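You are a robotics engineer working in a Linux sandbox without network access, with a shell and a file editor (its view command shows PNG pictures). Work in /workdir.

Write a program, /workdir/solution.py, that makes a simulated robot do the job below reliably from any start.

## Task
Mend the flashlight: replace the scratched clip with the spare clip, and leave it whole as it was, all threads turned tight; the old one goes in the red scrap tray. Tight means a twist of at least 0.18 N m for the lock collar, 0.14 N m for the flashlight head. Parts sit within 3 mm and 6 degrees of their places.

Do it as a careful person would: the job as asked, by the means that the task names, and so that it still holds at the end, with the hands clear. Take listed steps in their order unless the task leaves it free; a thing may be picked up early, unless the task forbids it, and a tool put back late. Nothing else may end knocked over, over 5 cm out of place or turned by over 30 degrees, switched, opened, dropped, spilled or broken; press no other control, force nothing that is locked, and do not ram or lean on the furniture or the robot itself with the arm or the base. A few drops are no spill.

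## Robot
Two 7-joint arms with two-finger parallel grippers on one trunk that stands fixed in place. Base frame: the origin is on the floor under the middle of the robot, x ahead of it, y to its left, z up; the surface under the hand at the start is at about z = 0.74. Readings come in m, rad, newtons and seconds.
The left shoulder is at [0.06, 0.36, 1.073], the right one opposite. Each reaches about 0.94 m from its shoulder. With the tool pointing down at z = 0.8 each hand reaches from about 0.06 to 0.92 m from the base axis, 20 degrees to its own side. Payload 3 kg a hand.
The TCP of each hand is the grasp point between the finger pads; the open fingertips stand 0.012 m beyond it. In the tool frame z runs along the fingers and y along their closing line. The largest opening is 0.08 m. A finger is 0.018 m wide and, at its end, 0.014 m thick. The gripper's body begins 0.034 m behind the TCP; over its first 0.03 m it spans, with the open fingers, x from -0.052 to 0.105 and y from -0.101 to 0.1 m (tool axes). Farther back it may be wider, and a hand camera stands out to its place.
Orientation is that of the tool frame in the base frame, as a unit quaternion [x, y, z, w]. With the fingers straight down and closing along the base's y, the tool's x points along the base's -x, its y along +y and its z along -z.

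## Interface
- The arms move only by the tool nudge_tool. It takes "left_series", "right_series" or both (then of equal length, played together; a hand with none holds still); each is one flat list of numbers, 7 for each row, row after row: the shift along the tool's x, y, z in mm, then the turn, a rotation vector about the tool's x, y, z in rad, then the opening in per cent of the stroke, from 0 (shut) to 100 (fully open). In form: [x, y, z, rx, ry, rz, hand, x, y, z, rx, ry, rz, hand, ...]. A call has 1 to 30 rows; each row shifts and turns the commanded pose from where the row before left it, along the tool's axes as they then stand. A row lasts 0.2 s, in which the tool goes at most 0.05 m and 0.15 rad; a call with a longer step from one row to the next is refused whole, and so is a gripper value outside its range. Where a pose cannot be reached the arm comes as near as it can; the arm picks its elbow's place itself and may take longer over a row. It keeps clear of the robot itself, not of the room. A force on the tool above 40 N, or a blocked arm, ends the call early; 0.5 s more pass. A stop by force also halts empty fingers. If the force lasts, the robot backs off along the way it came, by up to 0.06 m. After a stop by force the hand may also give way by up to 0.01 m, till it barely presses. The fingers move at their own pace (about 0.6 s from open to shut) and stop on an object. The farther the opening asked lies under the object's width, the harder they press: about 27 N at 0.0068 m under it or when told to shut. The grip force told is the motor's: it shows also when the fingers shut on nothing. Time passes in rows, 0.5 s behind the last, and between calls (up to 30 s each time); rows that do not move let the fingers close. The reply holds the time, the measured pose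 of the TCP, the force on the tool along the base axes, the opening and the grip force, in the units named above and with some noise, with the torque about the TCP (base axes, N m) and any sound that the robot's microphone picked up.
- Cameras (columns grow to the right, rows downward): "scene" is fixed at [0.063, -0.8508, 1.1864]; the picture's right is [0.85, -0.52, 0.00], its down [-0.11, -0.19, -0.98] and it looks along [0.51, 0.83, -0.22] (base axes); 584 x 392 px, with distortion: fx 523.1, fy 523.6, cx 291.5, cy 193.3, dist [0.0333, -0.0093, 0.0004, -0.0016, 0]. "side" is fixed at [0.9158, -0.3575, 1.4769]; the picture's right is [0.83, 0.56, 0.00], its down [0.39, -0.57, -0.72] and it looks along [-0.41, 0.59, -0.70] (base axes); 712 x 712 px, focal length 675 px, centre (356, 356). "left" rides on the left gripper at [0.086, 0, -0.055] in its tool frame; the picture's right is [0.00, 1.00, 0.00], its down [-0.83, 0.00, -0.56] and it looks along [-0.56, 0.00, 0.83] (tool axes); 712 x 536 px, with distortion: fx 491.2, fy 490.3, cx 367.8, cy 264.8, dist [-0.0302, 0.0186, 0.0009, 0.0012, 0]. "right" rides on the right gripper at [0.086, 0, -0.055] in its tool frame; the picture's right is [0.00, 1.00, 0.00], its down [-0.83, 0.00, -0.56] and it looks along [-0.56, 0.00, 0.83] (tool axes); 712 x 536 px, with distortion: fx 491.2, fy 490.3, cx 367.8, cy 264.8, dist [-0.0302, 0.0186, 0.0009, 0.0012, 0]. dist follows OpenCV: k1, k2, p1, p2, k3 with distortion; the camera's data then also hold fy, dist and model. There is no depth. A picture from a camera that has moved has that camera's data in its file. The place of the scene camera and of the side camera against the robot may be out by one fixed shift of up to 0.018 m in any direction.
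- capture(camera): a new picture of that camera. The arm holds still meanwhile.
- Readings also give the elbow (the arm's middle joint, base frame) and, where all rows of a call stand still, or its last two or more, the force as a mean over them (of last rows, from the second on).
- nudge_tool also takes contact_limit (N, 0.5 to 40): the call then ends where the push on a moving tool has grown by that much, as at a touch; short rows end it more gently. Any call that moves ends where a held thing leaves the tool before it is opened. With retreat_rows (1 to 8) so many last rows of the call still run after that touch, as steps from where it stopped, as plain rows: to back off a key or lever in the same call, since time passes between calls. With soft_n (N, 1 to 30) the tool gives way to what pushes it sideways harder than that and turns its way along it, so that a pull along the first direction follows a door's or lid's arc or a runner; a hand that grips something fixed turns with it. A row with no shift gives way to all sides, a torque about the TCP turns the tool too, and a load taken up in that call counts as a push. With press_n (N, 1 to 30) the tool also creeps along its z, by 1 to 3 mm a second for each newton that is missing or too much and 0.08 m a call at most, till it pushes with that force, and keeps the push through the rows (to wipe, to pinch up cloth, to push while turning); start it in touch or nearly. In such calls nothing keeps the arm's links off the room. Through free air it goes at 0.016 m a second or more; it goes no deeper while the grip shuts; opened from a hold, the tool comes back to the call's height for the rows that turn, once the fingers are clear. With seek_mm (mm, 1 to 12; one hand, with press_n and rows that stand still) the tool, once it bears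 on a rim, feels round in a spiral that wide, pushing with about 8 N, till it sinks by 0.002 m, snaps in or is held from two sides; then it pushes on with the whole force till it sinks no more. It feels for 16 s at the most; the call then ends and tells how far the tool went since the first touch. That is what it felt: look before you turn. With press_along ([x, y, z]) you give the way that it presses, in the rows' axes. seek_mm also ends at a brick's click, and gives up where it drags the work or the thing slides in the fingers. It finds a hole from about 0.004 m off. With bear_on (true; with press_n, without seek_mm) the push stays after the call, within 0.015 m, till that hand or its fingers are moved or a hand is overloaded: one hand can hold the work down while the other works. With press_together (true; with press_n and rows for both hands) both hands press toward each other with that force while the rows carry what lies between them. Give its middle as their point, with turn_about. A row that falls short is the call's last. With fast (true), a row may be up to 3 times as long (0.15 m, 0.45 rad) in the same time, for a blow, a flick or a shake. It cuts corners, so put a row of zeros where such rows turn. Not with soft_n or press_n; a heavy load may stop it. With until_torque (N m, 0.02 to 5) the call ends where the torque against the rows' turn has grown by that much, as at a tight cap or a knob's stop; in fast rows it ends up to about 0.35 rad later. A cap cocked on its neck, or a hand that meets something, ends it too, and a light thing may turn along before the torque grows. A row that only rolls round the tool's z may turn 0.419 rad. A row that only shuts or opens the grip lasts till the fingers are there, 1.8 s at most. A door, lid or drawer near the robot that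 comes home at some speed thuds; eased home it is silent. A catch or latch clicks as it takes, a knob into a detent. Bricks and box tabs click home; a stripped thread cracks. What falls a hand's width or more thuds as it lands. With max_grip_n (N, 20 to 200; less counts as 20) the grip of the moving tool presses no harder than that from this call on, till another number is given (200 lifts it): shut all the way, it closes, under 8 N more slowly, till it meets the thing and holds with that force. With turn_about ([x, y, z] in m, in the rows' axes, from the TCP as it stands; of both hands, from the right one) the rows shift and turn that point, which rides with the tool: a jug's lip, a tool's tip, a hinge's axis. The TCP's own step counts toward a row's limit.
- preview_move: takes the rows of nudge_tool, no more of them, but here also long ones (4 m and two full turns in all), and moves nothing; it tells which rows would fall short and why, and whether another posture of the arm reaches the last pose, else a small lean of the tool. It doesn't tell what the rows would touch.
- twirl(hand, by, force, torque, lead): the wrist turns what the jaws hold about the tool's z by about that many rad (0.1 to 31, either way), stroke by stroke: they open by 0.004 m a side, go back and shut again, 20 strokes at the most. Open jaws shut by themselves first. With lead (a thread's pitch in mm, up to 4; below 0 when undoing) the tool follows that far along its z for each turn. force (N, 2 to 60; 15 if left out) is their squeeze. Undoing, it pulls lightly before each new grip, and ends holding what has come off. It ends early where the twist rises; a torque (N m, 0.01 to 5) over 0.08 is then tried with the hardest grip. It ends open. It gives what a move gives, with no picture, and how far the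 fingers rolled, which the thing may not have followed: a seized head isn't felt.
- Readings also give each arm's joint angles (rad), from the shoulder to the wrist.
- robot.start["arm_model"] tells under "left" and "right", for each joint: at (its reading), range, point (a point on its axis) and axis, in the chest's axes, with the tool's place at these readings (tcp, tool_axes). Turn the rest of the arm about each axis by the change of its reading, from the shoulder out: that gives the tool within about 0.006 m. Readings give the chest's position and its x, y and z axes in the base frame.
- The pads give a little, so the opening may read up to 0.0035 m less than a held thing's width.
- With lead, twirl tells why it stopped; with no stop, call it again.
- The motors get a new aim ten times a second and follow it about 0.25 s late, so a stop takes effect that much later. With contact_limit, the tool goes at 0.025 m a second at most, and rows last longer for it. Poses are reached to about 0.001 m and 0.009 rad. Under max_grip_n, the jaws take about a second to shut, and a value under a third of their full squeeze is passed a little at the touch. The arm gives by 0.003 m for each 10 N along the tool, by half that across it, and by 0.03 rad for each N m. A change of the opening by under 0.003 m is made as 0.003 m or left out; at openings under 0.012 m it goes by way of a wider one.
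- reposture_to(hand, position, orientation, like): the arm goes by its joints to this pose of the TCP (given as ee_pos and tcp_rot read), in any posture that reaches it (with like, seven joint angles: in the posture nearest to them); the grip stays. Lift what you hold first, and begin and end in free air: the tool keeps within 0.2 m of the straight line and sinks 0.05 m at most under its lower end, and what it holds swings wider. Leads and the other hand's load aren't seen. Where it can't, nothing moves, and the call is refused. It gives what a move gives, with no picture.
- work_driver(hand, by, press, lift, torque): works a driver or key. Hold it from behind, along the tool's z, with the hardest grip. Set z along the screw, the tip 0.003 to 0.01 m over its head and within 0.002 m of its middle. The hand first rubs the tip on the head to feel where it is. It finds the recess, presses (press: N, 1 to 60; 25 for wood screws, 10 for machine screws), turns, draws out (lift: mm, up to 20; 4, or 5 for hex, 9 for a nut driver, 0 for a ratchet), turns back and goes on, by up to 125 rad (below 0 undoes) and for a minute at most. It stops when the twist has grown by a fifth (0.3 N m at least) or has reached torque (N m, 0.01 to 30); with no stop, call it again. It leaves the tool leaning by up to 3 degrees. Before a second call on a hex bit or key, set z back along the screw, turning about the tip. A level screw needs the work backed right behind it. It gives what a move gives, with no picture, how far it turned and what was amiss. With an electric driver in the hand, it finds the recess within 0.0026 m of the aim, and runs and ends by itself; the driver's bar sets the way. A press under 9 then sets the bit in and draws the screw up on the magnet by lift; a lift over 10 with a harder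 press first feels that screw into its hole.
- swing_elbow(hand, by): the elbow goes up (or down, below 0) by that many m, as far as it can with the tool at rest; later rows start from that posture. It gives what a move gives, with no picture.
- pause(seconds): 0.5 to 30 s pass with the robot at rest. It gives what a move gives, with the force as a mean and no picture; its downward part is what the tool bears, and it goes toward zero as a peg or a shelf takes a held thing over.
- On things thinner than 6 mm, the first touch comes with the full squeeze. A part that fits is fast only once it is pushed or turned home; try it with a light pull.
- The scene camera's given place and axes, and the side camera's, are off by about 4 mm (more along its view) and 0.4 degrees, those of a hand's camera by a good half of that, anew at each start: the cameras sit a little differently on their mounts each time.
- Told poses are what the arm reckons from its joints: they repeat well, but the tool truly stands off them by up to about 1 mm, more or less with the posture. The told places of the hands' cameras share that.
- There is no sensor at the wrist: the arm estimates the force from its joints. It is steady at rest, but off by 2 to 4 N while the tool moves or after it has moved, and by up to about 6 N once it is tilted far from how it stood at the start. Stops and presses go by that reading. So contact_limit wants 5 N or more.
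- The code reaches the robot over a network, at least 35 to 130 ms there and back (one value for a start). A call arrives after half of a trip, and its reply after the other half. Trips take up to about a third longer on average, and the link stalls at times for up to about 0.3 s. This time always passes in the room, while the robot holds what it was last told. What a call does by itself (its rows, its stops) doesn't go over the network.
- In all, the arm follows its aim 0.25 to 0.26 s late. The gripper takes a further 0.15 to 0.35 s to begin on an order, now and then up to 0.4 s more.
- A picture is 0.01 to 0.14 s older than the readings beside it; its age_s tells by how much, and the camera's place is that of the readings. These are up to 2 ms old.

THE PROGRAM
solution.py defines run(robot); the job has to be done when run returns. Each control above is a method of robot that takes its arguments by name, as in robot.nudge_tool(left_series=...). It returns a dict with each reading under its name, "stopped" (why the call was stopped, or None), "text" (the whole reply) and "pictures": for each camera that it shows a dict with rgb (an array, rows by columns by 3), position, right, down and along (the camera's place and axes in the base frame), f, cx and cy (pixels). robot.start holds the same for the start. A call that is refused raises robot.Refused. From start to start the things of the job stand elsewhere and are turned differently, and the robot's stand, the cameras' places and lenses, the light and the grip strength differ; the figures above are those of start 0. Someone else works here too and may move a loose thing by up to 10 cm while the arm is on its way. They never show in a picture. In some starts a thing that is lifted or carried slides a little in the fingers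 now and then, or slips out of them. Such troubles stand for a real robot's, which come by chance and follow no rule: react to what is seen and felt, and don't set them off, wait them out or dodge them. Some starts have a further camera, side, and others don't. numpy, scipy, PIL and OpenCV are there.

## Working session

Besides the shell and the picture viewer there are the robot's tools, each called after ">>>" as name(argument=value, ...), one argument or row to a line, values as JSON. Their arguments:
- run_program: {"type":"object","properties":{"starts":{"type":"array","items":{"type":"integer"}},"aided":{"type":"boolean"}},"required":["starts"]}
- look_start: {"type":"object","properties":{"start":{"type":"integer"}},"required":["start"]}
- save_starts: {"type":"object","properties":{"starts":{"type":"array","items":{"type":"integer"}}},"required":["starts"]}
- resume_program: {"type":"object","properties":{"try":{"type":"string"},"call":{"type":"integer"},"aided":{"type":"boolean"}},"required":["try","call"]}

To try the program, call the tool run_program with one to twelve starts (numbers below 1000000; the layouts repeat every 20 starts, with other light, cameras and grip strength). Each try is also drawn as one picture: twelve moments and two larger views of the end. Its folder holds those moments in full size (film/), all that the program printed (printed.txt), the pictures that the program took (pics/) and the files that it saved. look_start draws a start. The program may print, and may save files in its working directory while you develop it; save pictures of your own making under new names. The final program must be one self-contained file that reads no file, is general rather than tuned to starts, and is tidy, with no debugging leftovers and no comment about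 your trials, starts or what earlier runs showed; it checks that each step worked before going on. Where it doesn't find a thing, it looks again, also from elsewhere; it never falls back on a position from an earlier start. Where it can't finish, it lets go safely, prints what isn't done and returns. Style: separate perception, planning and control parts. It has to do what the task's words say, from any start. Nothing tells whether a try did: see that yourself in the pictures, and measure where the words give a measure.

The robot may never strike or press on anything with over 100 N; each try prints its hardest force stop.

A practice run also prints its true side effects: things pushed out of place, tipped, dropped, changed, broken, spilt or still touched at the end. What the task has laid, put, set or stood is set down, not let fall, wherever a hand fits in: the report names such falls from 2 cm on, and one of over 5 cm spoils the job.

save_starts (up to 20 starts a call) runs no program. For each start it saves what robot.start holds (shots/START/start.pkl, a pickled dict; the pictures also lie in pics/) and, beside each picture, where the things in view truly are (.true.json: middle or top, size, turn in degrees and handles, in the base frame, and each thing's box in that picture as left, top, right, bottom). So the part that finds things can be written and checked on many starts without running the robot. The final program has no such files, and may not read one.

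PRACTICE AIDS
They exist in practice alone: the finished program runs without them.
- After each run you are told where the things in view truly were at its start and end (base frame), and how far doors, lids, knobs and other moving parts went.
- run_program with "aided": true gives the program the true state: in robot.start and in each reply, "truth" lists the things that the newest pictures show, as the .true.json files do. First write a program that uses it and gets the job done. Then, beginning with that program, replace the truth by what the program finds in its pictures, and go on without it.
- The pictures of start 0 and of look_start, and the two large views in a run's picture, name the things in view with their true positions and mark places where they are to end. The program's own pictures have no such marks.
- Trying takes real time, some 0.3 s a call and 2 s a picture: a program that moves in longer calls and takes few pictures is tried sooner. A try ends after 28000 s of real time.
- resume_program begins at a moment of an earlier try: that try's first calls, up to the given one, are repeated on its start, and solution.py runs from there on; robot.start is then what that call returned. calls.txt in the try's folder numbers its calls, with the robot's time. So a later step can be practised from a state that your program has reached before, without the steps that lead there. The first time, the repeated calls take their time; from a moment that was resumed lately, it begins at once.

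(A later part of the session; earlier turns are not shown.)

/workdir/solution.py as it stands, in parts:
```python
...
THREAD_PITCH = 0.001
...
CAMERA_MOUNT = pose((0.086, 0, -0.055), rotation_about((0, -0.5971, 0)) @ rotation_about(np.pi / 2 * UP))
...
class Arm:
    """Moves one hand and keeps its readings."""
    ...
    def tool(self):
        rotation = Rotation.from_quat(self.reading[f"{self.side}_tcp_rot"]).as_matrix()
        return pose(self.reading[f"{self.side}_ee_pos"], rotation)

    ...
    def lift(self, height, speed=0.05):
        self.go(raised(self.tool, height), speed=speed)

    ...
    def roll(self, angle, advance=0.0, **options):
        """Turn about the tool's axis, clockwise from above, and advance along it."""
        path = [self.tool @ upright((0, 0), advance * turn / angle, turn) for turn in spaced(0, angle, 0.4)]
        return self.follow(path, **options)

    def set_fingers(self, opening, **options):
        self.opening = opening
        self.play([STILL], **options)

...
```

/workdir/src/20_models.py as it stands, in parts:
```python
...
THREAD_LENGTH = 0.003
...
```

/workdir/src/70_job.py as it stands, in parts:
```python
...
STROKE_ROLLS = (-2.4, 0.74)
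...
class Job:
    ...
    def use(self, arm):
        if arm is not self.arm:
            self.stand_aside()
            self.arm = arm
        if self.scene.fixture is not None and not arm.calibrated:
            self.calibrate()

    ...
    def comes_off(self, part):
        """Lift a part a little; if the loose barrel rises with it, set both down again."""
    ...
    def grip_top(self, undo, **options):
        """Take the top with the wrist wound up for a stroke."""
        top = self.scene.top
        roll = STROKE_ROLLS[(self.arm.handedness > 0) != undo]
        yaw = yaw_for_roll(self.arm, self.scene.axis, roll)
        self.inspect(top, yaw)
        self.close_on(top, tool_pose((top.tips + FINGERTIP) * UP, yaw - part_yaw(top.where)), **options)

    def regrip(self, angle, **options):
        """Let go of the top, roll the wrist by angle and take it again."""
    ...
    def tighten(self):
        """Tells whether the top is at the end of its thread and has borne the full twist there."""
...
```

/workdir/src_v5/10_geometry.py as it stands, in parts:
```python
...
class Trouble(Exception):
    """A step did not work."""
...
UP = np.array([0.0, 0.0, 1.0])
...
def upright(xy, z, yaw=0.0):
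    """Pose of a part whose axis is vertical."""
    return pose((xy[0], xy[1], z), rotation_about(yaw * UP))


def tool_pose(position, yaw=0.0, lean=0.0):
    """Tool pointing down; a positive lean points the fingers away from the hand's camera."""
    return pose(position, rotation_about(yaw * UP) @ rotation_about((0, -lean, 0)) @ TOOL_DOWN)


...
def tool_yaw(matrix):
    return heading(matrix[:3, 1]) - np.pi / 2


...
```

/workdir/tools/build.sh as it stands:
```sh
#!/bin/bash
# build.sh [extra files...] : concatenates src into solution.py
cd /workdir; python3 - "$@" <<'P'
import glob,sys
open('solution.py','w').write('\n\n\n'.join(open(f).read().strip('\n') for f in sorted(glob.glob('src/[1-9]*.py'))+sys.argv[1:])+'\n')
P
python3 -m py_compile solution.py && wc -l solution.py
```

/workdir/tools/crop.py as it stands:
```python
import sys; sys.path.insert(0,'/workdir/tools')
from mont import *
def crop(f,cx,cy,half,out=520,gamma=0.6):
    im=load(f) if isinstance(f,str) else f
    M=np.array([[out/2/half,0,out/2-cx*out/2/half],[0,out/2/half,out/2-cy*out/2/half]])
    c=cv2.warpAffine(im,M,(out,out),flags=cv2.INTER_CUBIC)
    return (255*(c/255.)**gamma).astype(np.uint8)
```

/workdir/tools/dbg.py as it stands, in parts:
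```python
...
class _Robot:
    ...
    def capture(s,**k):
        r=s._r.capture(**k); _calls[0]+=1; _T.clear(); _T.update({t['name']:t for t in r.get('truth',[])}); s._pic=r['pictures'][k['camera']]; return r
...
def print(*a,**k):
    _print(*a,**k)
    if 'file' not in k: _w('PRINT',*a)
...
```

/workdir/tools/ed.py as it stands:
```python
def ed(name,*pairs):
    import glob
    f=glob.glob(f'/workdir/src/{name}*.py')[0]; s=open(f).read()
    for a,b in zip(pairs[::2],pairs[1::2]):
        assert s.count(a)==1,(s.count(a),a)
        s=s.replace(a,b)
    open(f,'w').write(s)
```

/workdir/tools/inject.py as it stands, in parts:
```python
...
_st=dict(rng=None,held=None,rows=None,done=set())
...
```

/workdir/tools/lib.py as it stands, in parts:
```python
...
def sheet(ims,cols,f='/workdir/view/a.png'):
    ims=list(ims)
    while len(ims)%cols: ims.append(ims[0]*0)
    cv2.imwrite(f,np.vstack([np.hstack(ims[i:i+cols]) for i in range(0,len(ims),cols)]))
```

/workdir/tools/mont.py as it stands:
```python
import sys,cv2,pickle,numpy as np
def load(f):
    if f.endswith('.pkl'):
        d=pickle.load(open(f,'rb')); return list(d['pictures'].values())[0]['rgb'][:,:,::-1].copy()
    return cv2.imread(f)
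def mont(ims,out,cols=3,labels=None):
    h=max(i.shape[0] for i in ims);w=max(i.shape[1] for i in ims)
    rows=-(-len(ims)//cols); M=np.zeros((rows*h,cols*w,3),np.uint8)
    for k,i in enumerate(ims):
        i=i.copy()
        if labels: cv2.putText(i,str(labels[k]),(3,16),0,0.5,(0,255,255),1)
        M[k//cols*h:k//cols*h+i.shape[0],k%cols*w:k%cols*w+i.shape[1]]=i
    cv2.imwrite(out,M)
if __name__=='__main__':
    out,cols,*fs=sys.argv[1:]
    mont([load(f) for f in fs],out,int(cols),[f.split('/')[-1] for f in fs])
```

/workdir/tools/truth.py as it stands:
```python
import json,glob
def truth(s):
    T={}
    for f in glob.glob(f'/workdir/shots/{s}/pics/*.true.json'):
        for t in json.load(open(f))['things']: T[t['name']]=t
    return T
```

View /workdir/runs/031_start119/film.png

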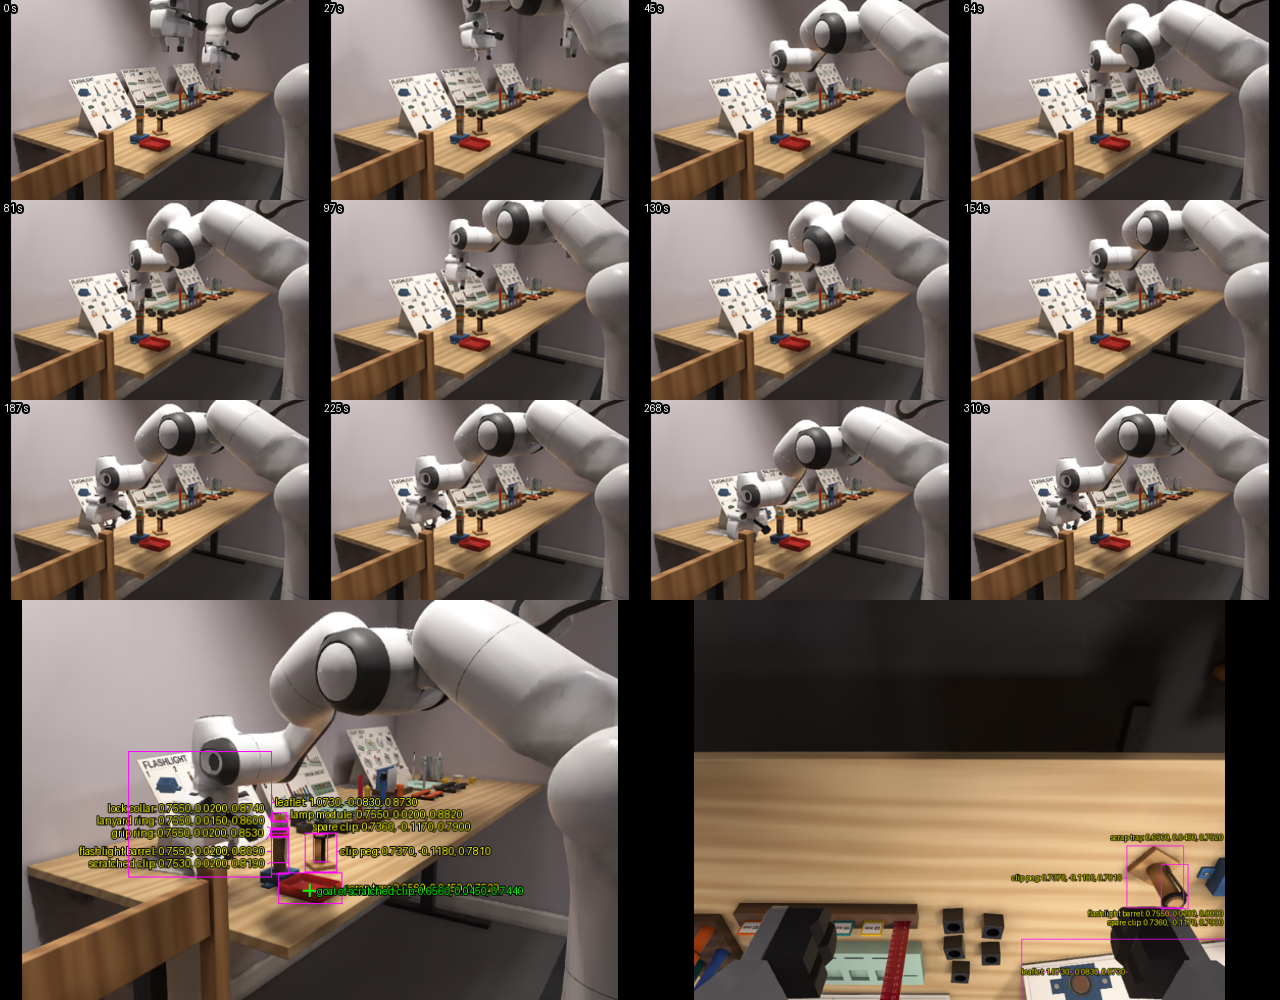

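```bash
cd /workdir/runs/031_start119 && head -75 calls.txt | tr '\n' ';'; ls pics | grep png | tr '\n' ' '; ls film
```

```text
1 2.6 s nudge_tool;2 4.8 s nudge_tool;3 4.9 s capture;4 9.4 s nudge_tool;5 9.5 s capture;6 12.9 s nudge_tool;7 13.0 s capture;8 16.4 s nudge_tool;9 16.5 s capture;10 19.9 s nudge_tool;11 20.1 s capture;12 27.1 s nudge_tool;13 27.2 s capture;14 33.3 s nudge_tool;15 33.4 s capture;16 35.2 s nudge_tool;17 37.6 s nudge_tool;18 38.8 s nudge_tool;19 40.5 s nudge_tool;20 43.5 s nudge_tool;21 45.2 s nudge_tool;22 47.4 s nudge_tool;23 49.1 s nudge_tool;24 51.4 s nudge_tool;25 52.5 s nudge_tool;26 54.7 s nudge_tool;27 56.5 s nudge_tool;28 59.5 s nudge_tool;29 61.4 s nudge_tool;30 63.6 s nudge_tool;31 65.3 s nudge_tool;32 67.6 s nudge_tool;33 68.8 s nudge_tool;34 71.0 s nudge_tool;35 72.7 s nudge_tool;36 75.6 s nudge_tool;37 77.6 s nudge_tool;38 79.8 s nudge_tool;39 81.5 s nudge_tool;40 83.7 s nudge_tool;41 84.8 s nudge_tool;42 87.0 s nudge_tool;43 88.5 s nudge_tool;44 90.7 s nudge_tool;45 90.8 s capture;46 92.3 s nudge_tool;47 92.4 s capture;48 93.7 s nudge_tool;49 95.1 s nudge_tool;50 97.5 s nudge_tool;51 99.5 s nudge_tool;52 99.5 s capture;53 102.1 s nudge_tool;54 102.2 s capture;55 108.2 s nudge_tool;56 108.3 s capture;57 109.9 s nudge_tool;58 112.3 s nudge_tool;59 113.5 s nudge_tool;60 115.2 s nudge_tool;61 117.3 s nudge_tool;62 118.5 s nudge_tool;63 120.7 s nudge_tool;64 122.4 s nudge_tool;65 124.7 s nudge_tool;66 125.9 s nudge_tool;67 128.1 s nudge_tool;68 130.2 s nudge_tool;69 132.6 s nudge_tool;70 133.6 s nudge_tool;71 135.8 s nudge_tool;72 137.5 s nudge_tool;73 139.7 s nudge_tool;74 140.9 s nudge_tool;75 143.0 s nudge_tool;000_left.png 000_right.png 000_scene.png 000_side.png 003_left.png 006_left.png 008_left.png 011_left.png 013_left.png 016_left.png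 019_left.png 058_left.png 061_left.png 067_left.png 069_left.png 072_left.png 108_left.png 111_left.png 114_left.png 120_left.png 123_left.png 129_left.png 131_left.png 137_left.png 140_left.png 146_left.png 148_left.png 154_left.png 156_left.png 162_left.png 164_left.png 170_left.png 173_left.png 00_0s.png
01_27s.png
02_45s.png
03_64s.png
04_81s.png
05_97s.png
06_130s.png
07_154s.png
08_187s.png
09_225s.png
10_268s.png
11_310s.png
```

```bash
cd /workdir/tools && python - <<'EOF'
from lib import *
ims=[]
for n in (58,61,67,69,72,108,111,114,120):
    im=cv2.imread(f'/workdir/runs/031_start119/pics/{n:03d}_left.png'); im=cv2.resize(im,None,fx=0.72,fy=0.72,interpolation=cv2.INTER_AREA)
    cv2.putText(im,str(n),(5,25),0,0.8,(0,255,255),2); ims.append(im)
sheet(ims,3)
EOF
```

```text
(no output)
```

View /workdir/view/a.png

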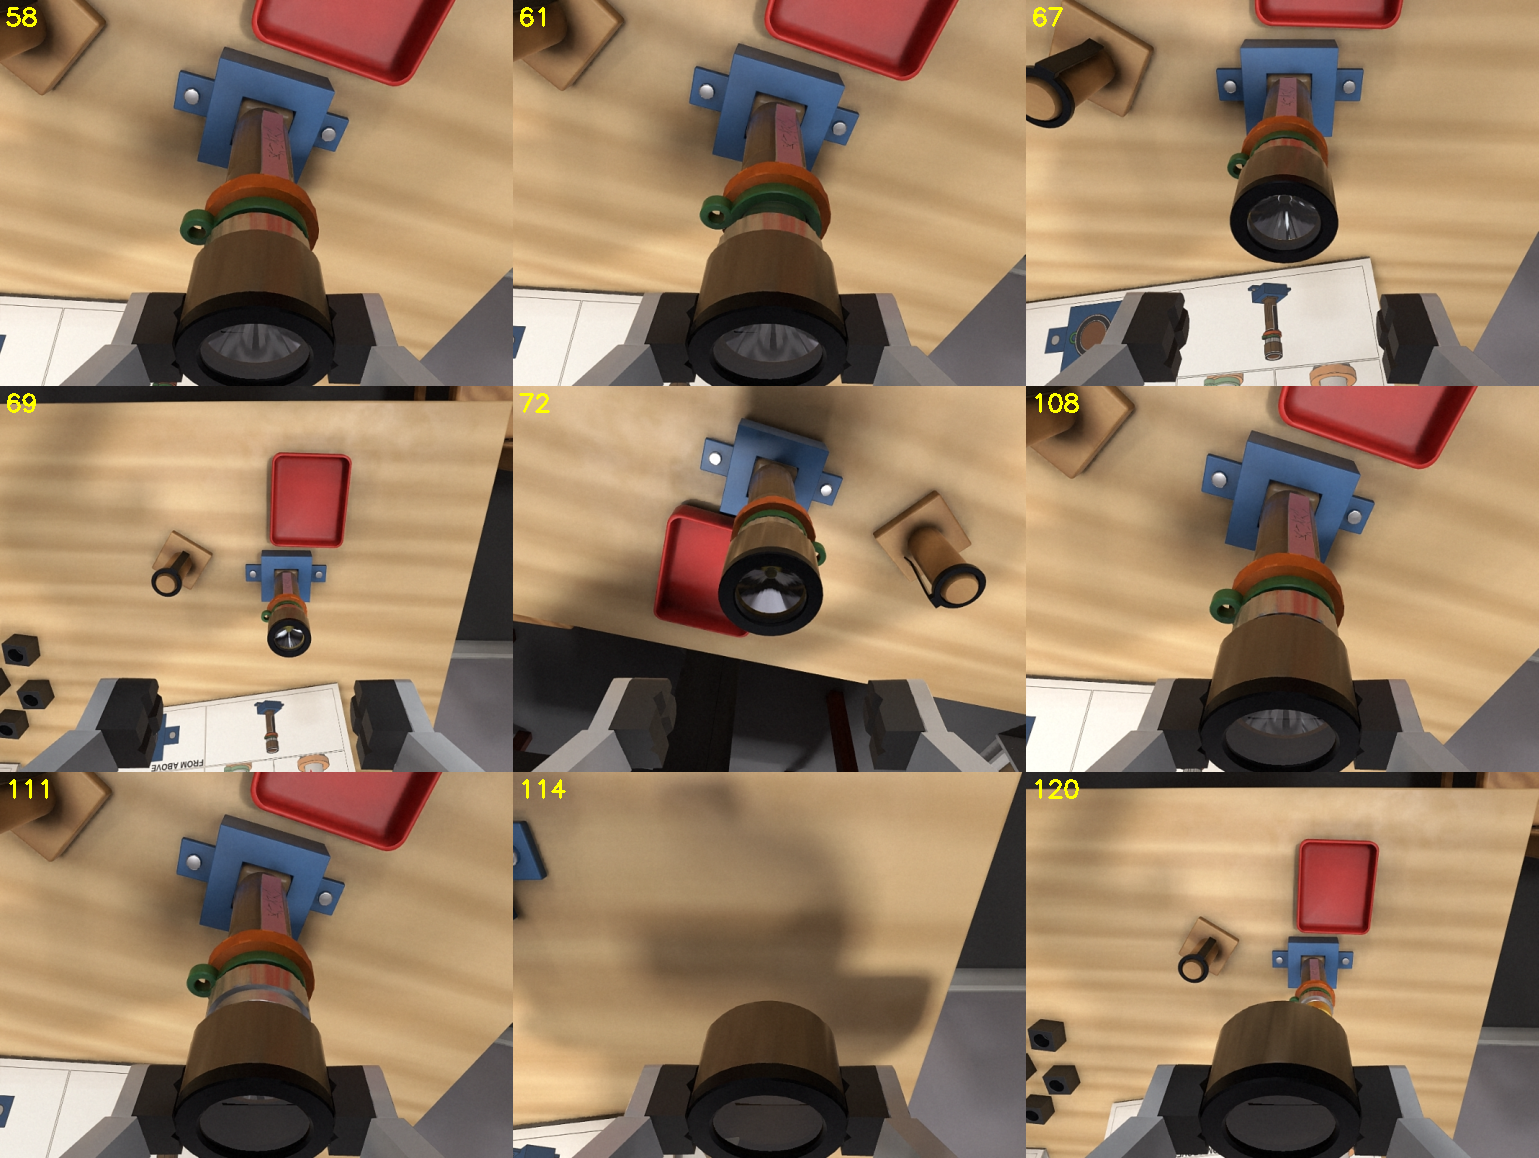

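```bash
cd /workdir/tools && cat > t68.py <<'EOF'
from lib import *
import os
for d in sorted(glob.glob('/workdir/runs/02[6789]_*')):
    rows=[]; last=None
    for f in sorted(glob.glob(d+'/v*.pkl')):
        x=pickle.load(open(f,'rb')); T=x['truth']; h,c=T.get('flashlight head'),T.get('lock collar')
        if h is None or c is None: continue
        key=((h['yaw']-c['yaw']+180)%360-180)
        if last is None or abs(key-last)>1.5: rows.append('%s%s:%d/%.0f'%(f[-7:-4],x['parts'][0][0][0],key,1000*(h['centre'][2]-c['centre'][2])))
        last=key
    print(os.path.basename(d)[4:],' '.join(rows[:9]))
EOF
python t68.py
```

```text
start33 001f:0/16
start34 001f:0/16
start35 001f:0/16
start36 001f:0/16
start37 001f:0/16
start38 001f:0/16
start39 001f:0/16
start41 001f:0/16
start42 001f:0/16
start43 001f:0/16
start44 001f:0/16
start45 001f:0/16
start46 001f:0/16
start47 001f:0/16
start48 001f:0/16
start49 001f:0/16
start50 001f:0/16
start51 001f:0/16
start52 001f:0/16
start53 001f:0/16
start54 001f:0/16
start55 001f:0/16
start56 001f:0/16
start57 001f:0/16
start58 001f:0/16
start59 001f:0/16
start60 001f:0/16
start61 001f:0/16
start62 001f:0/16
start63 001f:0/16
start64 001f:0/16
start65 001f:0/16
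start66 001f:0/16
start67 001f:0/16
start68 001f:0/16
start69 001f:0/16
start59 001f:0/16
start70 001f:0/16
start71 001f:0/16
start72 001f:0/16
start73 001f:0/16
start74 001f:0/16
start75 001f:0/16
start76 001f:0/16
start77 001f:0/16
start78 001f:0/16
start79 001f:0/16
start84 001f:0/16
```

```bash
cd /workdir && cp solution.py /tmp/final_v6.py && cat > tools/exp_top.py <<'EOF'
def show(robot, tag):
    r = robot.capture(camera="left")
    T = {t["name"]: t for t in r.get("truth", [])}
    print(tag, "; ".join("%s z%.4f y%s" % (n.split()[-1], T[n]["centre"][2], T[n]["yaw"]) for n in ("flashlight barrel", "lock collar", "lamp module", "flashlight head") if n in T))
def run(robot):
    arm = Arm.__new__(Arm); arm.robot, arm.side = robot, "left"; arm.missed = []
    arm.shoulder = np.array([0.06, 0.36, 1.073]); arm.handedness = 1; arm.mount = CAMERA_MOUNT
    arm.reading = robot.pause(seconds=0.5); arm.opening = arm.gap
    show(robot, "start"); print(arm.tool[:3, 3], arm.gap)
    arm.set_fingers(0, max_grip_n=200); show(robot, "shut")
    if MODE == "lift":
        for k in range(3):
            arm.lift(0.004, speed=0.02); show(robot, "lift %d Fz %s" % (k, arm.reading["left_ft_force"][2]))
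        arm.lift(-0.012, speed=0.02); show(robot, "down")
    for k in range(8):
        arm.roll(-0.39, -0.39 / 2 / np.pi * THREAD_PITCH); show(robot, "roll %d Tz %.2f Fz %s" % (k, arm.twist, arm.reading["left_ft_force"][2]))
    for k in range(2):
        arm.lift(0.004, speed=0.02); show(robot, "lift %d Fz %s" % (k, arm.reading["left_ft_force"][2]))
EOF
(cat src/[1-9]*.py; echo 'MODE="roll"'; cat tools/exp_top.py) > solution.py; sed -n 45,62p runs/031_start119/calls.txt
```

```text
45 90.8 s capture
46 92.3 s nudge_tool
47 92.4 s capture
48 93.7 s nudge_tool
49 95.1 s nudge_tool
50 97.5 s nudge_tool
51 99.5 s nudge_tool
52 99.5 s capture
53 102.1 s nudge_tool
54 102.2 s capture
55 108.2 s nudge_tool
56 108.3 s capture
57 109.9 s nudge_tool
58 112.3 s nudge_tool
59 113.5 s nudge_tool
60 115.2 s nudge_tool
61 117.3 s nudge_tool
62 118.5 s nudge_tool
```

>>> resume_program(
  try="runs/031_start119",
  call=59,
  aided=true,
)

```text
start 119: the program ran to its end; ended at 126 s after 24 calls; force stops 0; side effects: light head is still touched; picture: runs/032_start119/film.png
truly, at the start (base frame, m): flashlight barrel middle [0.755, 0.02, 0.809], turned -90.0 degrees; spare clip middle [0.736, -0.117, 0.79], turned -123.0 degrees; grip ring middle [0.755, 0.02, 0.853], turned -90.0 degrees; lanyard ring middle [0.755, 0.015, 0.86], turned -90.0 degrees; lamp module middle [0.755, 0.02, 0.879], turned -90.0 degrees; lock collar middle [0.755, 0.02, 0.871], turned -90.0 degrees; flashlight head middle [0.755, 0.02, 0.887], turned -90.0 degrees; scratched clip middle [0.753, 0.02, 0.819], turned -90.0 degrees; red scrap tray top [0.656, 0.045, 0.744], turned -1.0 degrees; clip peg middle [0.737, -0.118, 0.781], turned -123.0 degrees; scrap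 tray middle [0.656, 0.045, 0.752], turned -1.0 degrees
truly, at the end (base frame, m): flashlight barrel middle [0.755, 0.02, 0.817], turned -89.0 degrees; spare clip middle [0.736, -0.117, 0.79], turned -123.0 degrees; grip ring middle [0.755, 0.019, 0.861], turned -88.0 degrees; lanyard ring middle [0.755, 0.014, 0.868], turned -88.0 degrees; lamp module middle [0.755, 0.019, 0.89], turned 92.0 degrees; lock collar middle [0.754, 0.019, 0.883], turned 91.0 degrees; flashlight head middle [0.754, 0.019, 0.899], turned -93.0 degrees; scratched clip middle [0.753, 0.02, 0.828], turned -88.0 degrees; red scrap tray top [0.656, 0.045, 0.744], turned -1.0 degrees; scrap tray middle [0.656, 0.045, 0.752], turned -1.0 degrees; clip peg middle [0.737, -0.118, 0.781], turned -123.0 degrees; leaflet middle [1.073, -0.083, 0.873], turned -78.0 degrees; plinth middle [0.88, -0.375, 0.754], turned -97.0 degrees
start barrel z0.8090 y-90.0; collar z0.8740 y88.0; module z0.8820 y89.0; head z0.8900 y88.0
[0.7555 0.0204 0.8988] 0.0556
shut barrel z0.8090 y-90.0; collar z0.8740 y88.0; module z0.8820 y89.0; head z0.8900 y88.0
roll 0 Tz -0.15 Fz -0.3 barrel z0.8090 y-89.0; collar z0.8740 y91.0; module z0.8820 y92.0; head z0.8910 y111.0
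roll 1 Tz 0.20 Fz -0.2 barrel z0.8090 y-89.0; collar z0.8740 y91.0; module z0.8820 y92.0; head z0.8910 y133.0
roll 2 Tz 0.09 Fz -0.7 barrel z0.8090 y-89.0; collar z0.8740 y91.0; module z0.8820 y92.0; head z0.8910 y155.0
roll 3 Tz 0.07 Fz -1.6 barrel z0.8090 y-89.0; collar z0.8740 y91.0; module z0.8820 y92.0; head z0.8910 y178.0
roll 4 Tz 0.12 Fz -1.0 barrel z0.8090 y-89.0; collar z0.8740 y91.0; module z0.8820 y92.0; head z0.8910 y-160.0
roll 5 Tz -0.12 Fz -1.6 barrel z0.8090 y-89.0; collar z0.8750 y91.0; module z0.8820 y92.0; head z0.8910 y-137.0
roll 6 Tz -0.15 Fz -2.4 barrel z0.8090 y-89.0; collar z0.8740 y91.0; module z0.8820 y92.0; head z0.8910 y-115.0
roll 7 Tz 0.01 Fz -3.0 barrel z0.8090 y-89.0; collar z0.8750 y91.0; module z0.8820 y92.0; head z0.8910 y-93.0
lift 0 Fz -3.3 barrel z0.8130 y-89.0; collar z0.8780 y91.0; module z0.8860 y92.0; head z0.8950 y-93.0
lift 1 Fz -3.4 barrel z0.8170 y-89.0; collar z0.8830 y91.0; module z0.8900 y92.0; head z0.8990 y-93.0
```

```bash
cd /workdir && cat > tools/exp_top.py <<'EOF'
def show(robot, tag):
    r = robot.capture(camera="left")
    T = {t["name"]: t for t in r.get("truth", [])}
    print(tag, "; ".join("%s z%.4f y%s" % (n.split()[-1], T[n]["centre"][2], T[n]["yaw"]) for n in ("flashlight barrel", "lock collar", "flashlight head") if n in T))
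    return T
def run(robot):
    arm = Arm.__new__(Arm); arm.robot, arm.side = robot, "left"; arm.missed = []
    arm.shoulder = np.array([0.06, 0.36, 1.073]); arm.handedness = 1; arm.mount = CAMERA_MOUNT
    arm.reading = robot.pause(seconds=0.5); arm.opening = arm.gap
    def test(tag):
        arm.lift(0.008, speed=0.02); T = show(robot, tag + " lifted Fz %s" % arm.reading["left_ft_force"][2])
        free = T["flashlight barrel"]["centre"][2] < 0.811
        if not free: arm.lift(-0.008, speed=0.02)
        return free
    def roll(a):
        arm.roll(a, a / 2 / np.pi * THREAD_PITCH); show(robot, "roll %.2f Tz %.2f" % (a, arm.twist))
    arm.roll(-1.5)
    arm.set_fingers(0, max_grip_n=200); show(robot, "shut")
    if test("straight"): return
    for a in (0.3, 0.7, 1.5):
        roll(a); roll(-a + 0.03)
        if test("in and out %.1f" % a): return
        roll(-0.03)
EOF
(cat src/[1-9]*.py; cat tools/exp_top.py) > solution.py
```

```text
(no output)
```

>>> resume_program(
  try="runs/031_start119",
  call=59,
  aided=true,
)

```text
start 119: the program ran to its end; ended at 138 s after 31 calls; force stops 0; side effects: light head is still touched; picture: runs/033_start119/film.png
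truly, at the start (base frame, m): flashlight barrel middle [0.755, 0.02, 0.809], turned -90.0 degrees; spare clip middle [0.736, -0.117, 0.79], turned -123.0 degrees; grip ring middle [0.755, 0.02, 0.853], turned -90.0 degrees; lanyard ring middle [0.755, 0.015, 0.86], turned -90.0 degrees; lamp module middle [0.755, 0.02, 0.879], turned -90.0 degrees; lock collar middle [0.755, 0.02, 0.871], turned -90.0 degrees; flashlight head middle [0.755, 0.02, 0.887], turned -90.0 degrees; scratched clip middle [0.753, 0.02, 0.819], turned -90.0 degrees; red scrap tray top [0.656, 0.045, 0.744], turned -1.0 degrees; clip peg middle [0.737, -0.118, 0.781], turned -123.0 degrees; scrap tray middle [0.656, 0.045, 0.752], turned -1.0 degrees
truly, at the end (base frame, m): flashlight barrel middle [0.755, 0.02, 0.809], turned -90.0 degrees; spare clip middle [0.736, -0.117, 0.79], turned -123.0 degrees; grip ring middle [0.755, 0.019, 0.853], turned -88.0 degrees; lanyard ring middle [0.755, 0.015, 0.86], turned -88.0 degrees; lamp module middle [0.755, 0.02, 0.89], turned 87.0 degrees; lock collar middle [0.755, 0.02, 0.882], turned 86.0 degrees; flashlight head middle [0.755, 0.02, 0.898], turned 87.0 degrees; scratched clip middle [0.753, 0.02, 0.819], turned -89.0 degrees; red scrap tray top [0.656, 0.045, 0.744], turned -1.0 degrees; scrap tray middle [0.656, 0.045, 0.752], turned -1.0 degrees; clip peg middle [0.737, -0.118, 0.781], turned -123.0 degrees; leaflet middle [1.073, -0.083, 0.873], turned -78.0 degrees; plinth middle [0.88, -0.375, 0.754], turned -97.0 degrees
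shut barrel z0.8090 y-90.0; collar z0.8740 y88.0; head z0.8900 y88.0
straight lifted Fz -3.5 barrel z0.8160 y-90.0; collar z0.8820 y88.0; head z0.8980 y88.0
roll 0.30 Tz -0.01 barrel z0.8090 y-91.0; collar z0.8740 y71.0; head z0.8900 y71.0
roll -0.27 Tz -0.08 barrel z0.8090 y-89.0; collar z0.8740 y86.0; head z0.8900 y87.0
in and out 0.3 lifted Fz -3.2 barrel z0.8170 y-89.0; collar z0.8820 y86.0; head z0.8990 y86.0
roll -0.03 Tz 0.14 barrel z0.8090 y-89.0; collar z0.8740 y88.0; head z0.8910 y88.0
roll 0.70 Tz 0.00 barrel z0.8090 y-91.0; collar z0.8740 y48.0; head z0.8900 y48.0
roll -0.67 Tz -0.06 barrel z0.8090 y-89.0; collar z0.8740 y86.0; head z0.8910 y87.0
in and out 0.7 lifted Fz -3.4 barrel z0.8170 y-90.0; collar z0.8830 y86.0; head z0.8990 y87.0
roll -0.03 Tz 0.10 barrel z0.8090 y-89.0; collar z0.8760 y88.0; head z0.8920 y89.0
roll 1.50 Tz -0.05 barrel z0.8090 y-91.0; collar z0.8740 y2.0; head z0.8900 y2.0
roll -1.47 Tz 0.01 barrel z0.8090 y-90.0; collar z0.8750 y86.0; head z0.8910 y87.0
in and out 1.5 lifted Fz -1.8 barrel z0.8090 y-90.0; collar z0.8820 y86.0; head z0.8980 y87.0
```

```bash
cd /workdir && python - <<'EOF'
s=open('tools/exp_top.py').read()
head=s[:s.index('    arm.roll(-1.5)')]
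open('tools/exp_top2.py','w').write(head+'''    show(robot, "start gap %.4f" % arm.gap)
    if test("after six"): return
    arm.set_fingers(0.054); arm.roll(2.5); arm.set_fingers(0)
    for k in range(9):
        roll(-0.15)
        if test("more %d" % k): return
''')
open('tools/exp_top3.py','w').write(head+'''    show(robot, "start gap %.4f" % arm.gap)
    arm.set_fingers(0.054); arm.roll(np.pi); arm.set_fingers(0); show(robot, "regripped")
    roll(-0.5)
    test("after regrip")
''')
EOF
(cat src/[1-9]*.py; cat tools/exp_top2.py | sed 's/arm.opening = arm.gap/arm.opening = 0/') > solution.py
```

```text
(no output)
```

>>> resume_program(
  try="runs/031_start119",
  call=40,
  aided=true,
)

```text
start 119: the program ran to its end; ended at 95 s after 12 calls; force stops 0; side effects: light head is still touched; picture: runs/034_start119/film.png
truly, at the start (base frame, m): flashlight barrel middle [0.755, 0.02, 0.809], turned -90.0 degrees; spare clip middle [0.736, -0.117, 0.79], turned -123.0 degrees; grip ring middle [0.755, 0.02, 0.853], turned -90.0 degrees; lanyard ring middle [0.755, 0.015, 0.86], turned -90.0 degrees; lamp module middle [0.755, 0.02, 0.879], turned -90.0 degrees; lock collar middle [0.755, 0.02, 0.871], turned -90.0 degrees; flashlight head middle [0.755, 0.02, 0.887], turned -90.0 degrees; scratched clip middle [0.753, 0.02, 0.819], turned -90.0 degrees; red scrap tray top [0.656, 0.045, 0.744], turned -1.0 degrees; clip peg middle [0.737, -0.118, 0.781], turned -123.0 degrees; scrap tray middle [0.656, 0.045, 0.752], turned -1.0 degrees
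truly, at the end (base frame, m): flashlight barrel middle [0.755, 0.02, 0.809], turned -90.0 degrees; spare clip middle [0.736, -0.117, 0.79], turned -123.0 degrees; grip ring middle [0.755, 0.02, 0.853], turned -90.0 degrees; lanyard ring middle [0.755, 0.015, 0.86], turned -90.0 degrees; lamp module middle [0.755, 0.019, 0.89], turned -82.0 degrees; lock collar middle [0.755, 0.02, 0.882], turned -83.0 degrees; flashlight head middle [0.755, 0.02, 0.898], turned -83.0 degrees; scratched clip middle [0.753, 0.02, 0.819], turned -90.0 degrees; red scrap tray top [0.656, 0.045, 0.744], turned -1.0 degrees; scrap tray middle [0.656, 0.045, 0.752], turned -1.0 degrees; clip peg middle [0.737, -0.118, 0.781], turned -123.0 degrees; leaflet middle [1.073, -0.083, 0.873], turned -78.0 degrees; plinth middle [0.88, -0.375, 0.754], turned -97.0 degrees
start gap 0.0385 barrel z0.8090 y-89.0; collar z0.8740 y-91.0; head z0.8910 y-91.0
after six lifted Fz -2.4 barrel z0.8160 y-90.0; collar z0.8820 y-91.0; head z0.8980 y-91.0
roll -0.15 Tz -0.01 barrel z0.8090 y-90.0; collar z0.8740 y-83.0; head z0.8900 y-83.0
more 0 lifted Fz -1.2 barrel z0.8090 y-90.0; collar z0.8820 y-83.0; head z0.8980 y-83.0
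```

```bash
cd /workdir && (cat src/[1-9]*.py; cat tools/exp_top3.py | sed 's/arm.opening = arm.gap/arm.opening = 0/') > solution.py
```

```text
(no output)
```

>>> resume_program(
  try="runs/031_start119",
  call=44,
  aided=true,
)

```text
start 119: the program ran to its end; ended at 100 s after 10 calls; force stops 0; side effects: light head is still touched; picture: runs/035_start119/film.png
truly, at the start (base frame, m): flashlight barrel middle [0.755, 0.02, 0.809], turned -90.0 degrees; spare clip middle [0.736, -0.117, 0.79], turned -123.0 degrees; grip ring middle [0.755, 0.02, 0.853], turned -90.0 degrees; lanyard ring middle [0.755, 0.015, 0.86], turned -90.0 degrees; lamp module middle [0.755, 0.02, 0.879], turned -90.0 degrees; lock collar middle [0.755, 0.02, 0.871], turned -90.0 degrees; flashlight head middle [0.755, 0.02, 0.887], turned -90.0 degrees; scratched clip middle [0.753, 0.02, 0.819], turned -90.0 degrees; red scrap tray top [0.656, 0.045, 0.744], turned -1.0 degrees; clip peg middle [0.737, -0.118, 0.781], turned -123.0 degrees; scrap tray middle [0.656, 0.045, 0.752], turned -1.0 degrees
truly, at the end (base frame, m): flashlight barrel middle [0.755, 0.02, 0.809], turned -89.0 degrees; spare clip middle [0.736, -0.117, 0.79], turned -123.0 degrees; grip ring middle [0.755, 0.02, 0.853], turned -90.0 degrees; lanyard ring middle [0.755, 0.015, 0.86], turned -90.0 degrees; lamp module middle [0.756, 0.019, 0.89], turned 118.0 degrees; lock collar middle [0.756, 0.019, 0.883], turned 117.0 degrees; flashlight head middle [0.756, 0.019, 0.899], turned 118.0 degrees; scratched clip middle [0.753, 0.021, 0.819], turned -89.0 degrees; red scrap tray top [0.656, 0.045, 0.744], turned -1.0 degrees; scrap tray middle [0.656, 0.045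, 0.752], turned -1.0 degrees; clip peg middle [0.737, -0.118, 0.781], turned -123.0 degrees; leaflet middle [1.073, -0.083, 0.873], turned -78.0 degrees; plinth middle [0.88, -0.375, 0.754], turned -97.0 degrees
start gap 0.0385 barrel z0.8090 y-89.0; collar z0.8750 y89.0; head z0.8910 y89.0
regripped barrel z0.8090 y-89.0; collar z0.8740 y89.0; head z0.8900 y89.0
roll -0.50 Tz -0.08 barrel z0.8090 y-89.0; collar z0.8740 y118.0; head z0.8910 y118.0
after regrip lifted Fz -1.2 barrel z0.8090 y-89.0; collar z0.8830 y117.0; head z0.8990 y118.0
```

```bash
cd /workdir/tools && python - <<'EOF'
from ed import ed
ed('70','''STROKE_ROLLS = (-2.4, 0.74)
''','''MID_STROKE_ROLL = -0.83
RUN_UP = 2.0
''',
'''    def grip_top(self, undo, **options):
        """Take the top with the wrist wound up for a stroke."""
        top = self.scene.top
        roll = STROKE_ROLLS[(self.arm.handedness > 0) != undo]
''','''    def grip_top(self, turn_in, **options):
        """Take the top with the wrist wound so that it can turn in by an angle, and from there half a turn out."""
        top = self.scene.top
        roll = MID_STROKE_ROLL + self.arm.handedness * (turn_in - np.pi / 2)
''',
'''    def unscrew(self):
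        self.use(self.arms[0])
        arm, scene, top = self.arm, self.scene, self.scene.top
        self.grip_top(True, max_grip_n=200)
        for stroke in range(1, 17):
            if arm.roll(-np.pi, -THREAD_PITCH / 2):
                raise Trouble("the top does not turn")
            top.where = upright(scene.axis, top.seat + THREAD_LENGTH, tool_yaw(arm.tool))
            grasp = tool_pose((arm.tool[2, 3] - top.where[2, 3]) * UP)
            if stroke * THREAD_PITCH / 2 > THREAD_LENGTH * 1.1 and self.comes_off(top):
                self.held, self.grasp, top.place = top, grasp, "hand"
                arm.lift(0.012)
                return
            self.regrip(np.pi)
        raise Trouble("the top does not come off")
''','''    def turn_top(self, angle, **options):
        """Turn the top along its thread, inward for a positive angle; tells whether that was stopped."""
        return bool(angle and self.arm.roll(angle, THREAD_PITCH * angle / (2 * np.pi), **options))

    def unscrew(self):
        """Turn the top off its thread, stroke by stroke.

        Where the thread may only just have caught, a stroke begins with a run-up inward: turned
        straight back, the collar would stick and the head come off by itself.
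        """
        self.use(self.arms[0])
        arm, scene, top = self.arm, self.scene, self.scene.top
        is_home = top.where[2, 3] < top.seat + THREAD_LENGTH / 2
        run_ups = [0.0] * is_home * round(2 * THREAD_LENGTH / THREAD_PITCH + 1) + [RUN_UP] * 8
        self.grip_top(run_ups[0], max_grip_n=200)
        for run_up, next_run_up in zip(run_ups, run_ups[1:]):
            if self.turn_top(run_up, until_torque=0.4) or self.turn_top(-np.pi):
                raise Trouble("the top does not turn")
            if next_run_up:
                top.where = upright(scene.axis, top.seat + THREAD_LENGTH, tool_yaw(arm.tool))
                grasp = tool_pose((arm.tool[2, 3] - top.where[2, 3]) * UP)
                if self.comes_off(top):
                    self.held, self.grasp, top.place = top, grasp, "hand"
                    return arm.lift(0.012)
            self.regrip(np.pi - next_run_up)
        raise Trouble("the top does not come off")
''',
'''        self.grip_top(False, max_grip_n=22)
''','''        self.grip_top(np.pi, max_grip_n=22)
''',
'''            if arm.roll(np.pi, THREAD_PITCH / 2, until_torque=0.25) and self.tighten():
''','''            if self.turn_top(np.pi, until_torque=0.25) and self.tighten():
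''')
EOF
cat inject.py
```

```text
# ---- development: let parts go at random moments ----
_SEED,_CHANCE=3,{'top':(0,.7),'lanyard ring':(0,.4),'grip ring':(0,.6),'scratched clip':(.6,0),'spare clip':(1,1)}
MOST_TROUBLES=10
_st=dict(rng=None,held=None,rows=None,done=set())
_follow=Arm.follow
def _f(arm,path,rests=0,**o):
    j=_job[0]
    if j.held is not _st['held']:
        _st['held']=j.held; _st['rows']=None
        if j.held is not None:
            if _st['rng'] is None: _st['rng']=np.random.default_rng(_SEED+int(abs(j.scene.axis[0]*1e7+j.scene.axis[1]*1e8))%100000)
            key=(j.held.name,j.scene.spare.place=='flashlight')
            if key not in _st['done'] and _st['rng'].random()<_CHANCE[j.held.name][key[1]]: _st['rows']=int(_st['rng'].integers(2,45))
            _st['done'].add(key)
    if _st['rows'] is not None:
        if _st['rows']<len(path):
            k=_st['rows']; _st['rows']=None
            r=_follow(arm,path[:k+1],0,**o)
            arm.set_fingers(arm.gap+.005); arm.play([STILL]); arm.set_fingers(0)
            _w('INJECT',j.held.name,_t(arm.tool))
            arm.reading=dict(arm.reading,stopped='the held thing left the tool (injected)'); return arm.reading['stopped']
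        _st['rows']-=len(path)
    return _follow(arm,path,rests,**o)
Arm.follow=_f
```

```bash
cd /workdir/tools && python - <<'EOF'
from ed import ed
ed('70','''        run_ups = [0.0] * is_home * round(2 * THREAD_LENGTH / THREAD_PITCH + 1) + [RUN_UP] * 8
''','''        plain_strokes = round(2 * THREAD_LENGTH / THREAD_PITCH) + 1 if is_home else 0
        run_ups = [0.0] * plain_strokes + [RUN_UP] * 8
''')
s=open('inject.py').read()
s=s.replace("{'top':(0,.7),'lanyard ring':(0,.4),'grip ring':(0,.6),'scratched clip':(.6,0),'spare clip':(1,1)}","{'top':(1,0),'lanyard ring':(.6,0),'grip ring':(.6,0),'scratched clip':(.6,0),'spare clip':(.6,0)}").replace("int(_st['rng'].integers(2,45))","int(_st['rng'].integers(0,2))")
open('inject_lift.py','w').write(s)
EOF
cd .. && tools/build.sh tools/dbg.py tools/inject_lift.py
```

```text
2078 solution.py
```

>>> run_program(
  starts=[117,112,113,122],
  aided=true,
)

```text
start 117: the program ran to its end; ended at 611 s after 379 calls; force stops 0; side effects: none; picture: runs/036_start117/film.png
truly, at the start (base frame, m): flashlight barrel middle [0.705, -0.03, 0.809], turned -90.0 degrees; spare clip middle [0.77, -0.19, 0.79], turned -108.0 degrees; grip ring middle [0.705, -0.03, 0.853], turned -90.0 degrees; lanyard ring middle [0.705, -0.035, 0.86], turned -90.0 degrees; lamp module middle [0.705, -0.03, 0.879], turned -90.0 degrees; lock collar middle [0.705, -0.03, 0.871], turned -90.0 degrees; flashlight head middle [0.705, -0.03, 0.887], turned -90.0 degrees; scratched clip middle [0.703, -0.03, 0.819], turned -90.0 degrees; red scrap tray top [0.791, 0.016, 0.744], turned 105.0 degrees
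truly, at the end (base frame, m): flashlight barrel middle [0.705, -0.03, 0.809], turned -91.0 degrees; spare clip middle [0.704, -0.03, 0.819], turned -90.0 degrees; grip ring middle [0.705, -0.03, 0.853], turned -89.0 degrees; lanyard ring middle [0.705, -0.035, 0.86], turned -90.0 degrees; lamp module middle [0.705, -0.03, 0.879], turned -46.0 degrees; lock collar middle [0.705, -0.03, 0.871], turned -40.0 degrees; flashlight head middle [0.705, -0.03, 0.887], turned -40.0 degrees; scratched clip middle [0.801, 0.018, 0.746], turned 105.0 degrees; red scrap tray top [0.794, 0.017, 0.744], turned 105.0 degrees; clip peg middle [0.772, -0.19, 0.781], turned -108.0 degrees; scrap tray middle [0.794, 0.017, 0.752], turned 105.0 degrees
Trying again: the right arm was stopped: the held thing left the tool (injected).
Trying again: the right arm was stopped: the held thing left the tool (injected).
Trying again: the right arm was stopped: the held thing left the tool (injected).
Trying again: the right arm was stopped: the held thing left the tool (injected).
The flashlight is mended.

start 112: the program ran to its end; ended at 550 s after 338 calls; force stops 0; side effects: none; picture: runs/036_start112/film.png
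truly, at the start (base frame, m): flashlight barrel middle [0.655, 0.02, 0.809], turned -90.0 degrees; spare clip middle [0.72, -0.044, 0.79], turned -99.0 degrees; grip ring middle [0.655, 0.02, 0.853], turned -90.0 degrees; lanyard ring middle [0.655, 0.015, 0.86], turned -90.0 degrees; lamp module middle [0.655, 0.02, 0.879], turned -90.0 degrees; lock collar middle [0.655, 0.02, 0.871], turned -90.0 degrees; flashlight head middle [0.655, 0.02, 0.887], turned -90.0 degrees; scratched clip middle [0.653, 0.02, 0.819], turned -90.0 degrees; red scrap tray top [0.611, -0.13, 0.744], turned -8.0 degrees; scrap tray middle [0.611, -0.13, 0.752], turned -8.0 degrees; clip peg middle [0.722, -0.044, 0.781], turned -99.0 degrees; plinth middle [0.78, -0.375, 0.754], turned -97.0 degrees; short ruler middle [0.757, -0.535, 0.826], turned -90.0 degrees; plinth middle [0.765, -0.445, 0.754], turned -86.0 degrees
truly, at the end (base frame, m): flashlight barrel middle [0.655, 0.02, 0.809], turned -91.0 degrees; spare clip middle [0.654, 0.019, 0.819], turned -88.0 degrees; grip ring middle [0.655, 0.02, 0.853], turned -95.0 degrees; lanyard ring middle [0.655, 0.015, 0.86], turned -86.0 degrees; lamp module middle [0.655, 0.02, 0.879], turned 99.0 degrees; lock collar middle [0.655, 0.02, 0.871], turned 100.0 degrees; flashlight head middle [0.655, 0.02, 0.887], turned 100.0 degrees; scratched clip middle [0.614, -0.123, 0.746], turned 165.0 degrees; red scrap tray top [0.611, -0.13, 0.744], turned -8.0 degrees; clip peg middle [0.722, -0.044, 0.781], turned -99.0 degrees; scrap tray middle [0.611, -0.13, 0.752], turned -8.0 degrees
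Trying again: the left arm was stopped: the held thing left the tool (injected).
Trying again: the left arm was stopped: the held thing left the tool (injected).
Trying again: the left arm was stopped: the held thing left the tool (injected).
Trying again: the left arm was stopped: the held thing left the tool (injected).
The flashlight is mended.

start 113: the program ran to its end; ended at 593 s after 350 calls; force stops 0; side effects: none; picture: runs/036_start113/film.png
truly, at the start (base frame, m): flashlight barrel middle [0.755, 0.02, 0.809], turned -90.0 degrees; spare clip middle [0.861, -0.119, 0.79], turned -127.0 degrees; grip ring middle [0.755, 0.02, 0.853], turned -90.0 degrees; lanyard ring middle [0.755, 0.015, 0.86], turned -90.0 degrees; lamp module middle [0.755, 0.02, 0.879], turned -90.0 degrees; lock collar middle [0.755, 0.02, 0.871], turned -90.0 degrees; flashlight head middle [0.755, 0.02, 0.887], turned -90.0 degrees; scratched clip middle [0.753, 0.02, 0.819], turned -90.0 degrees; red scrap tray top [0.716, -0.144, 0.744], turned -99.0 degrees; scrap tray middle [0.716, -0.144, 0.752], turned -99.0 degrees
truly, at the end (base frame, m): flashlight barrel middle [0.755, 0.02, 0.809], turned -91.0 degrees; spare clip middle [0.753, 0.02, 0.819], turned -90.0 degrees; grip ring middle [0.754, 0.019, 0.853], turned -91.0 degrees; lanyard ring middle [0.755, 0.015, 0.86], turned -90.0 degrees; lamp module middle [0.755, 0.02, 0.879], turned 101.0 degrees; lock collar middle [0.755, 0.02, 0.871], turned 102.0 degrees; flashlight head middle [0.755, 0.02, 0.887], turned 102.0 degrees; scratched clip middle [0.724, -0.148, 0.746], turned 75.0 degrees; red scrap tray top [0.717, -0.145, 0.744], turned -99.0 degrees; scrap tray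 middle [0.717, -0.145, 0.752], turned -99.0 degrees; clip peg middle [0.862, -0.121, 0.781], turned -127.0 degrees
Trying again: the left arm was stopped: the held thing left the tool (injected).
Trying again: the left arm was stopped: the held thing left the tool (injected).
Trying again: the left arm was stopped: the held thing left the tool (injected).
The flashlight is mended.

start 122: the program ran to its end; ended at 533 s after 322 calls; force stops 0; side effects: none; picture: runs/036_start122/film.png
truly, at the start (base frame, m): flashlight barrel middle [0.755, 0.17, 0.809], turned -90.0 degrees; spare clip middle [0.803, 0.076, 0.79], turned -104.0 degrees; grip ring middle [0.755, 0.17, 0.853], turned -90.0 degrees; lanyard ring middle [0.755, 0.165, 0.86], turned -90.0 degrees; lamp module middle [0.755, 0.17, 0.879], turned -90.0 degrees; lock collar middle [0.755, 0.17, 0.871], turned -90.0 degrees; flashlight head middle [0.755, 0.17, 0.887], turned -90.0 degrees; scratched clip middle [0.753, 0.17, 0.819], turned -90.0 degrees; red scrap tray top [0.66, 0.02, 0.744], turned -90.0 degrees
truly, at the end (base frame, m): flashlight barrel middle [0.755, 0.17, 0.809], turned -91.0 degrees; spare clip middle [0.752, 0.169, 0.819], turned -91.0 degrees; grip ring middle [0.754, 0.169, 0.853], turned -91.0 degrees; lanyard ring middle [0.755, 0.165, 0.86], turned -90.0 degrees; lamp module middle [0.755, 0.17, 0.879], turned 78.0 degrees; lock collar middle [0.755, 0.17, 0.871], turned 81.0 degrees; flashlight head middle [0.755, 0.17, 0.887], turned 81.0 degrees; scratched clip middle [0.667, 0.019, 0.746], turned 90.0 degrees; red scrap tray top [0.661, 0.02, 0.744], turned -90.0 degrees; clip peg middle [0.805, 0.075, 0.781], turned -104.0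 degrees; scrap tray middle [0.661, 0.02, 0.752], turned -90.0 degrees
Trying again: the left arm was stopped: the held thing left the tool (injected).
Trying again: the left arm was stopped: the held thing left the tool (injected).
The flashlight is mended.
```

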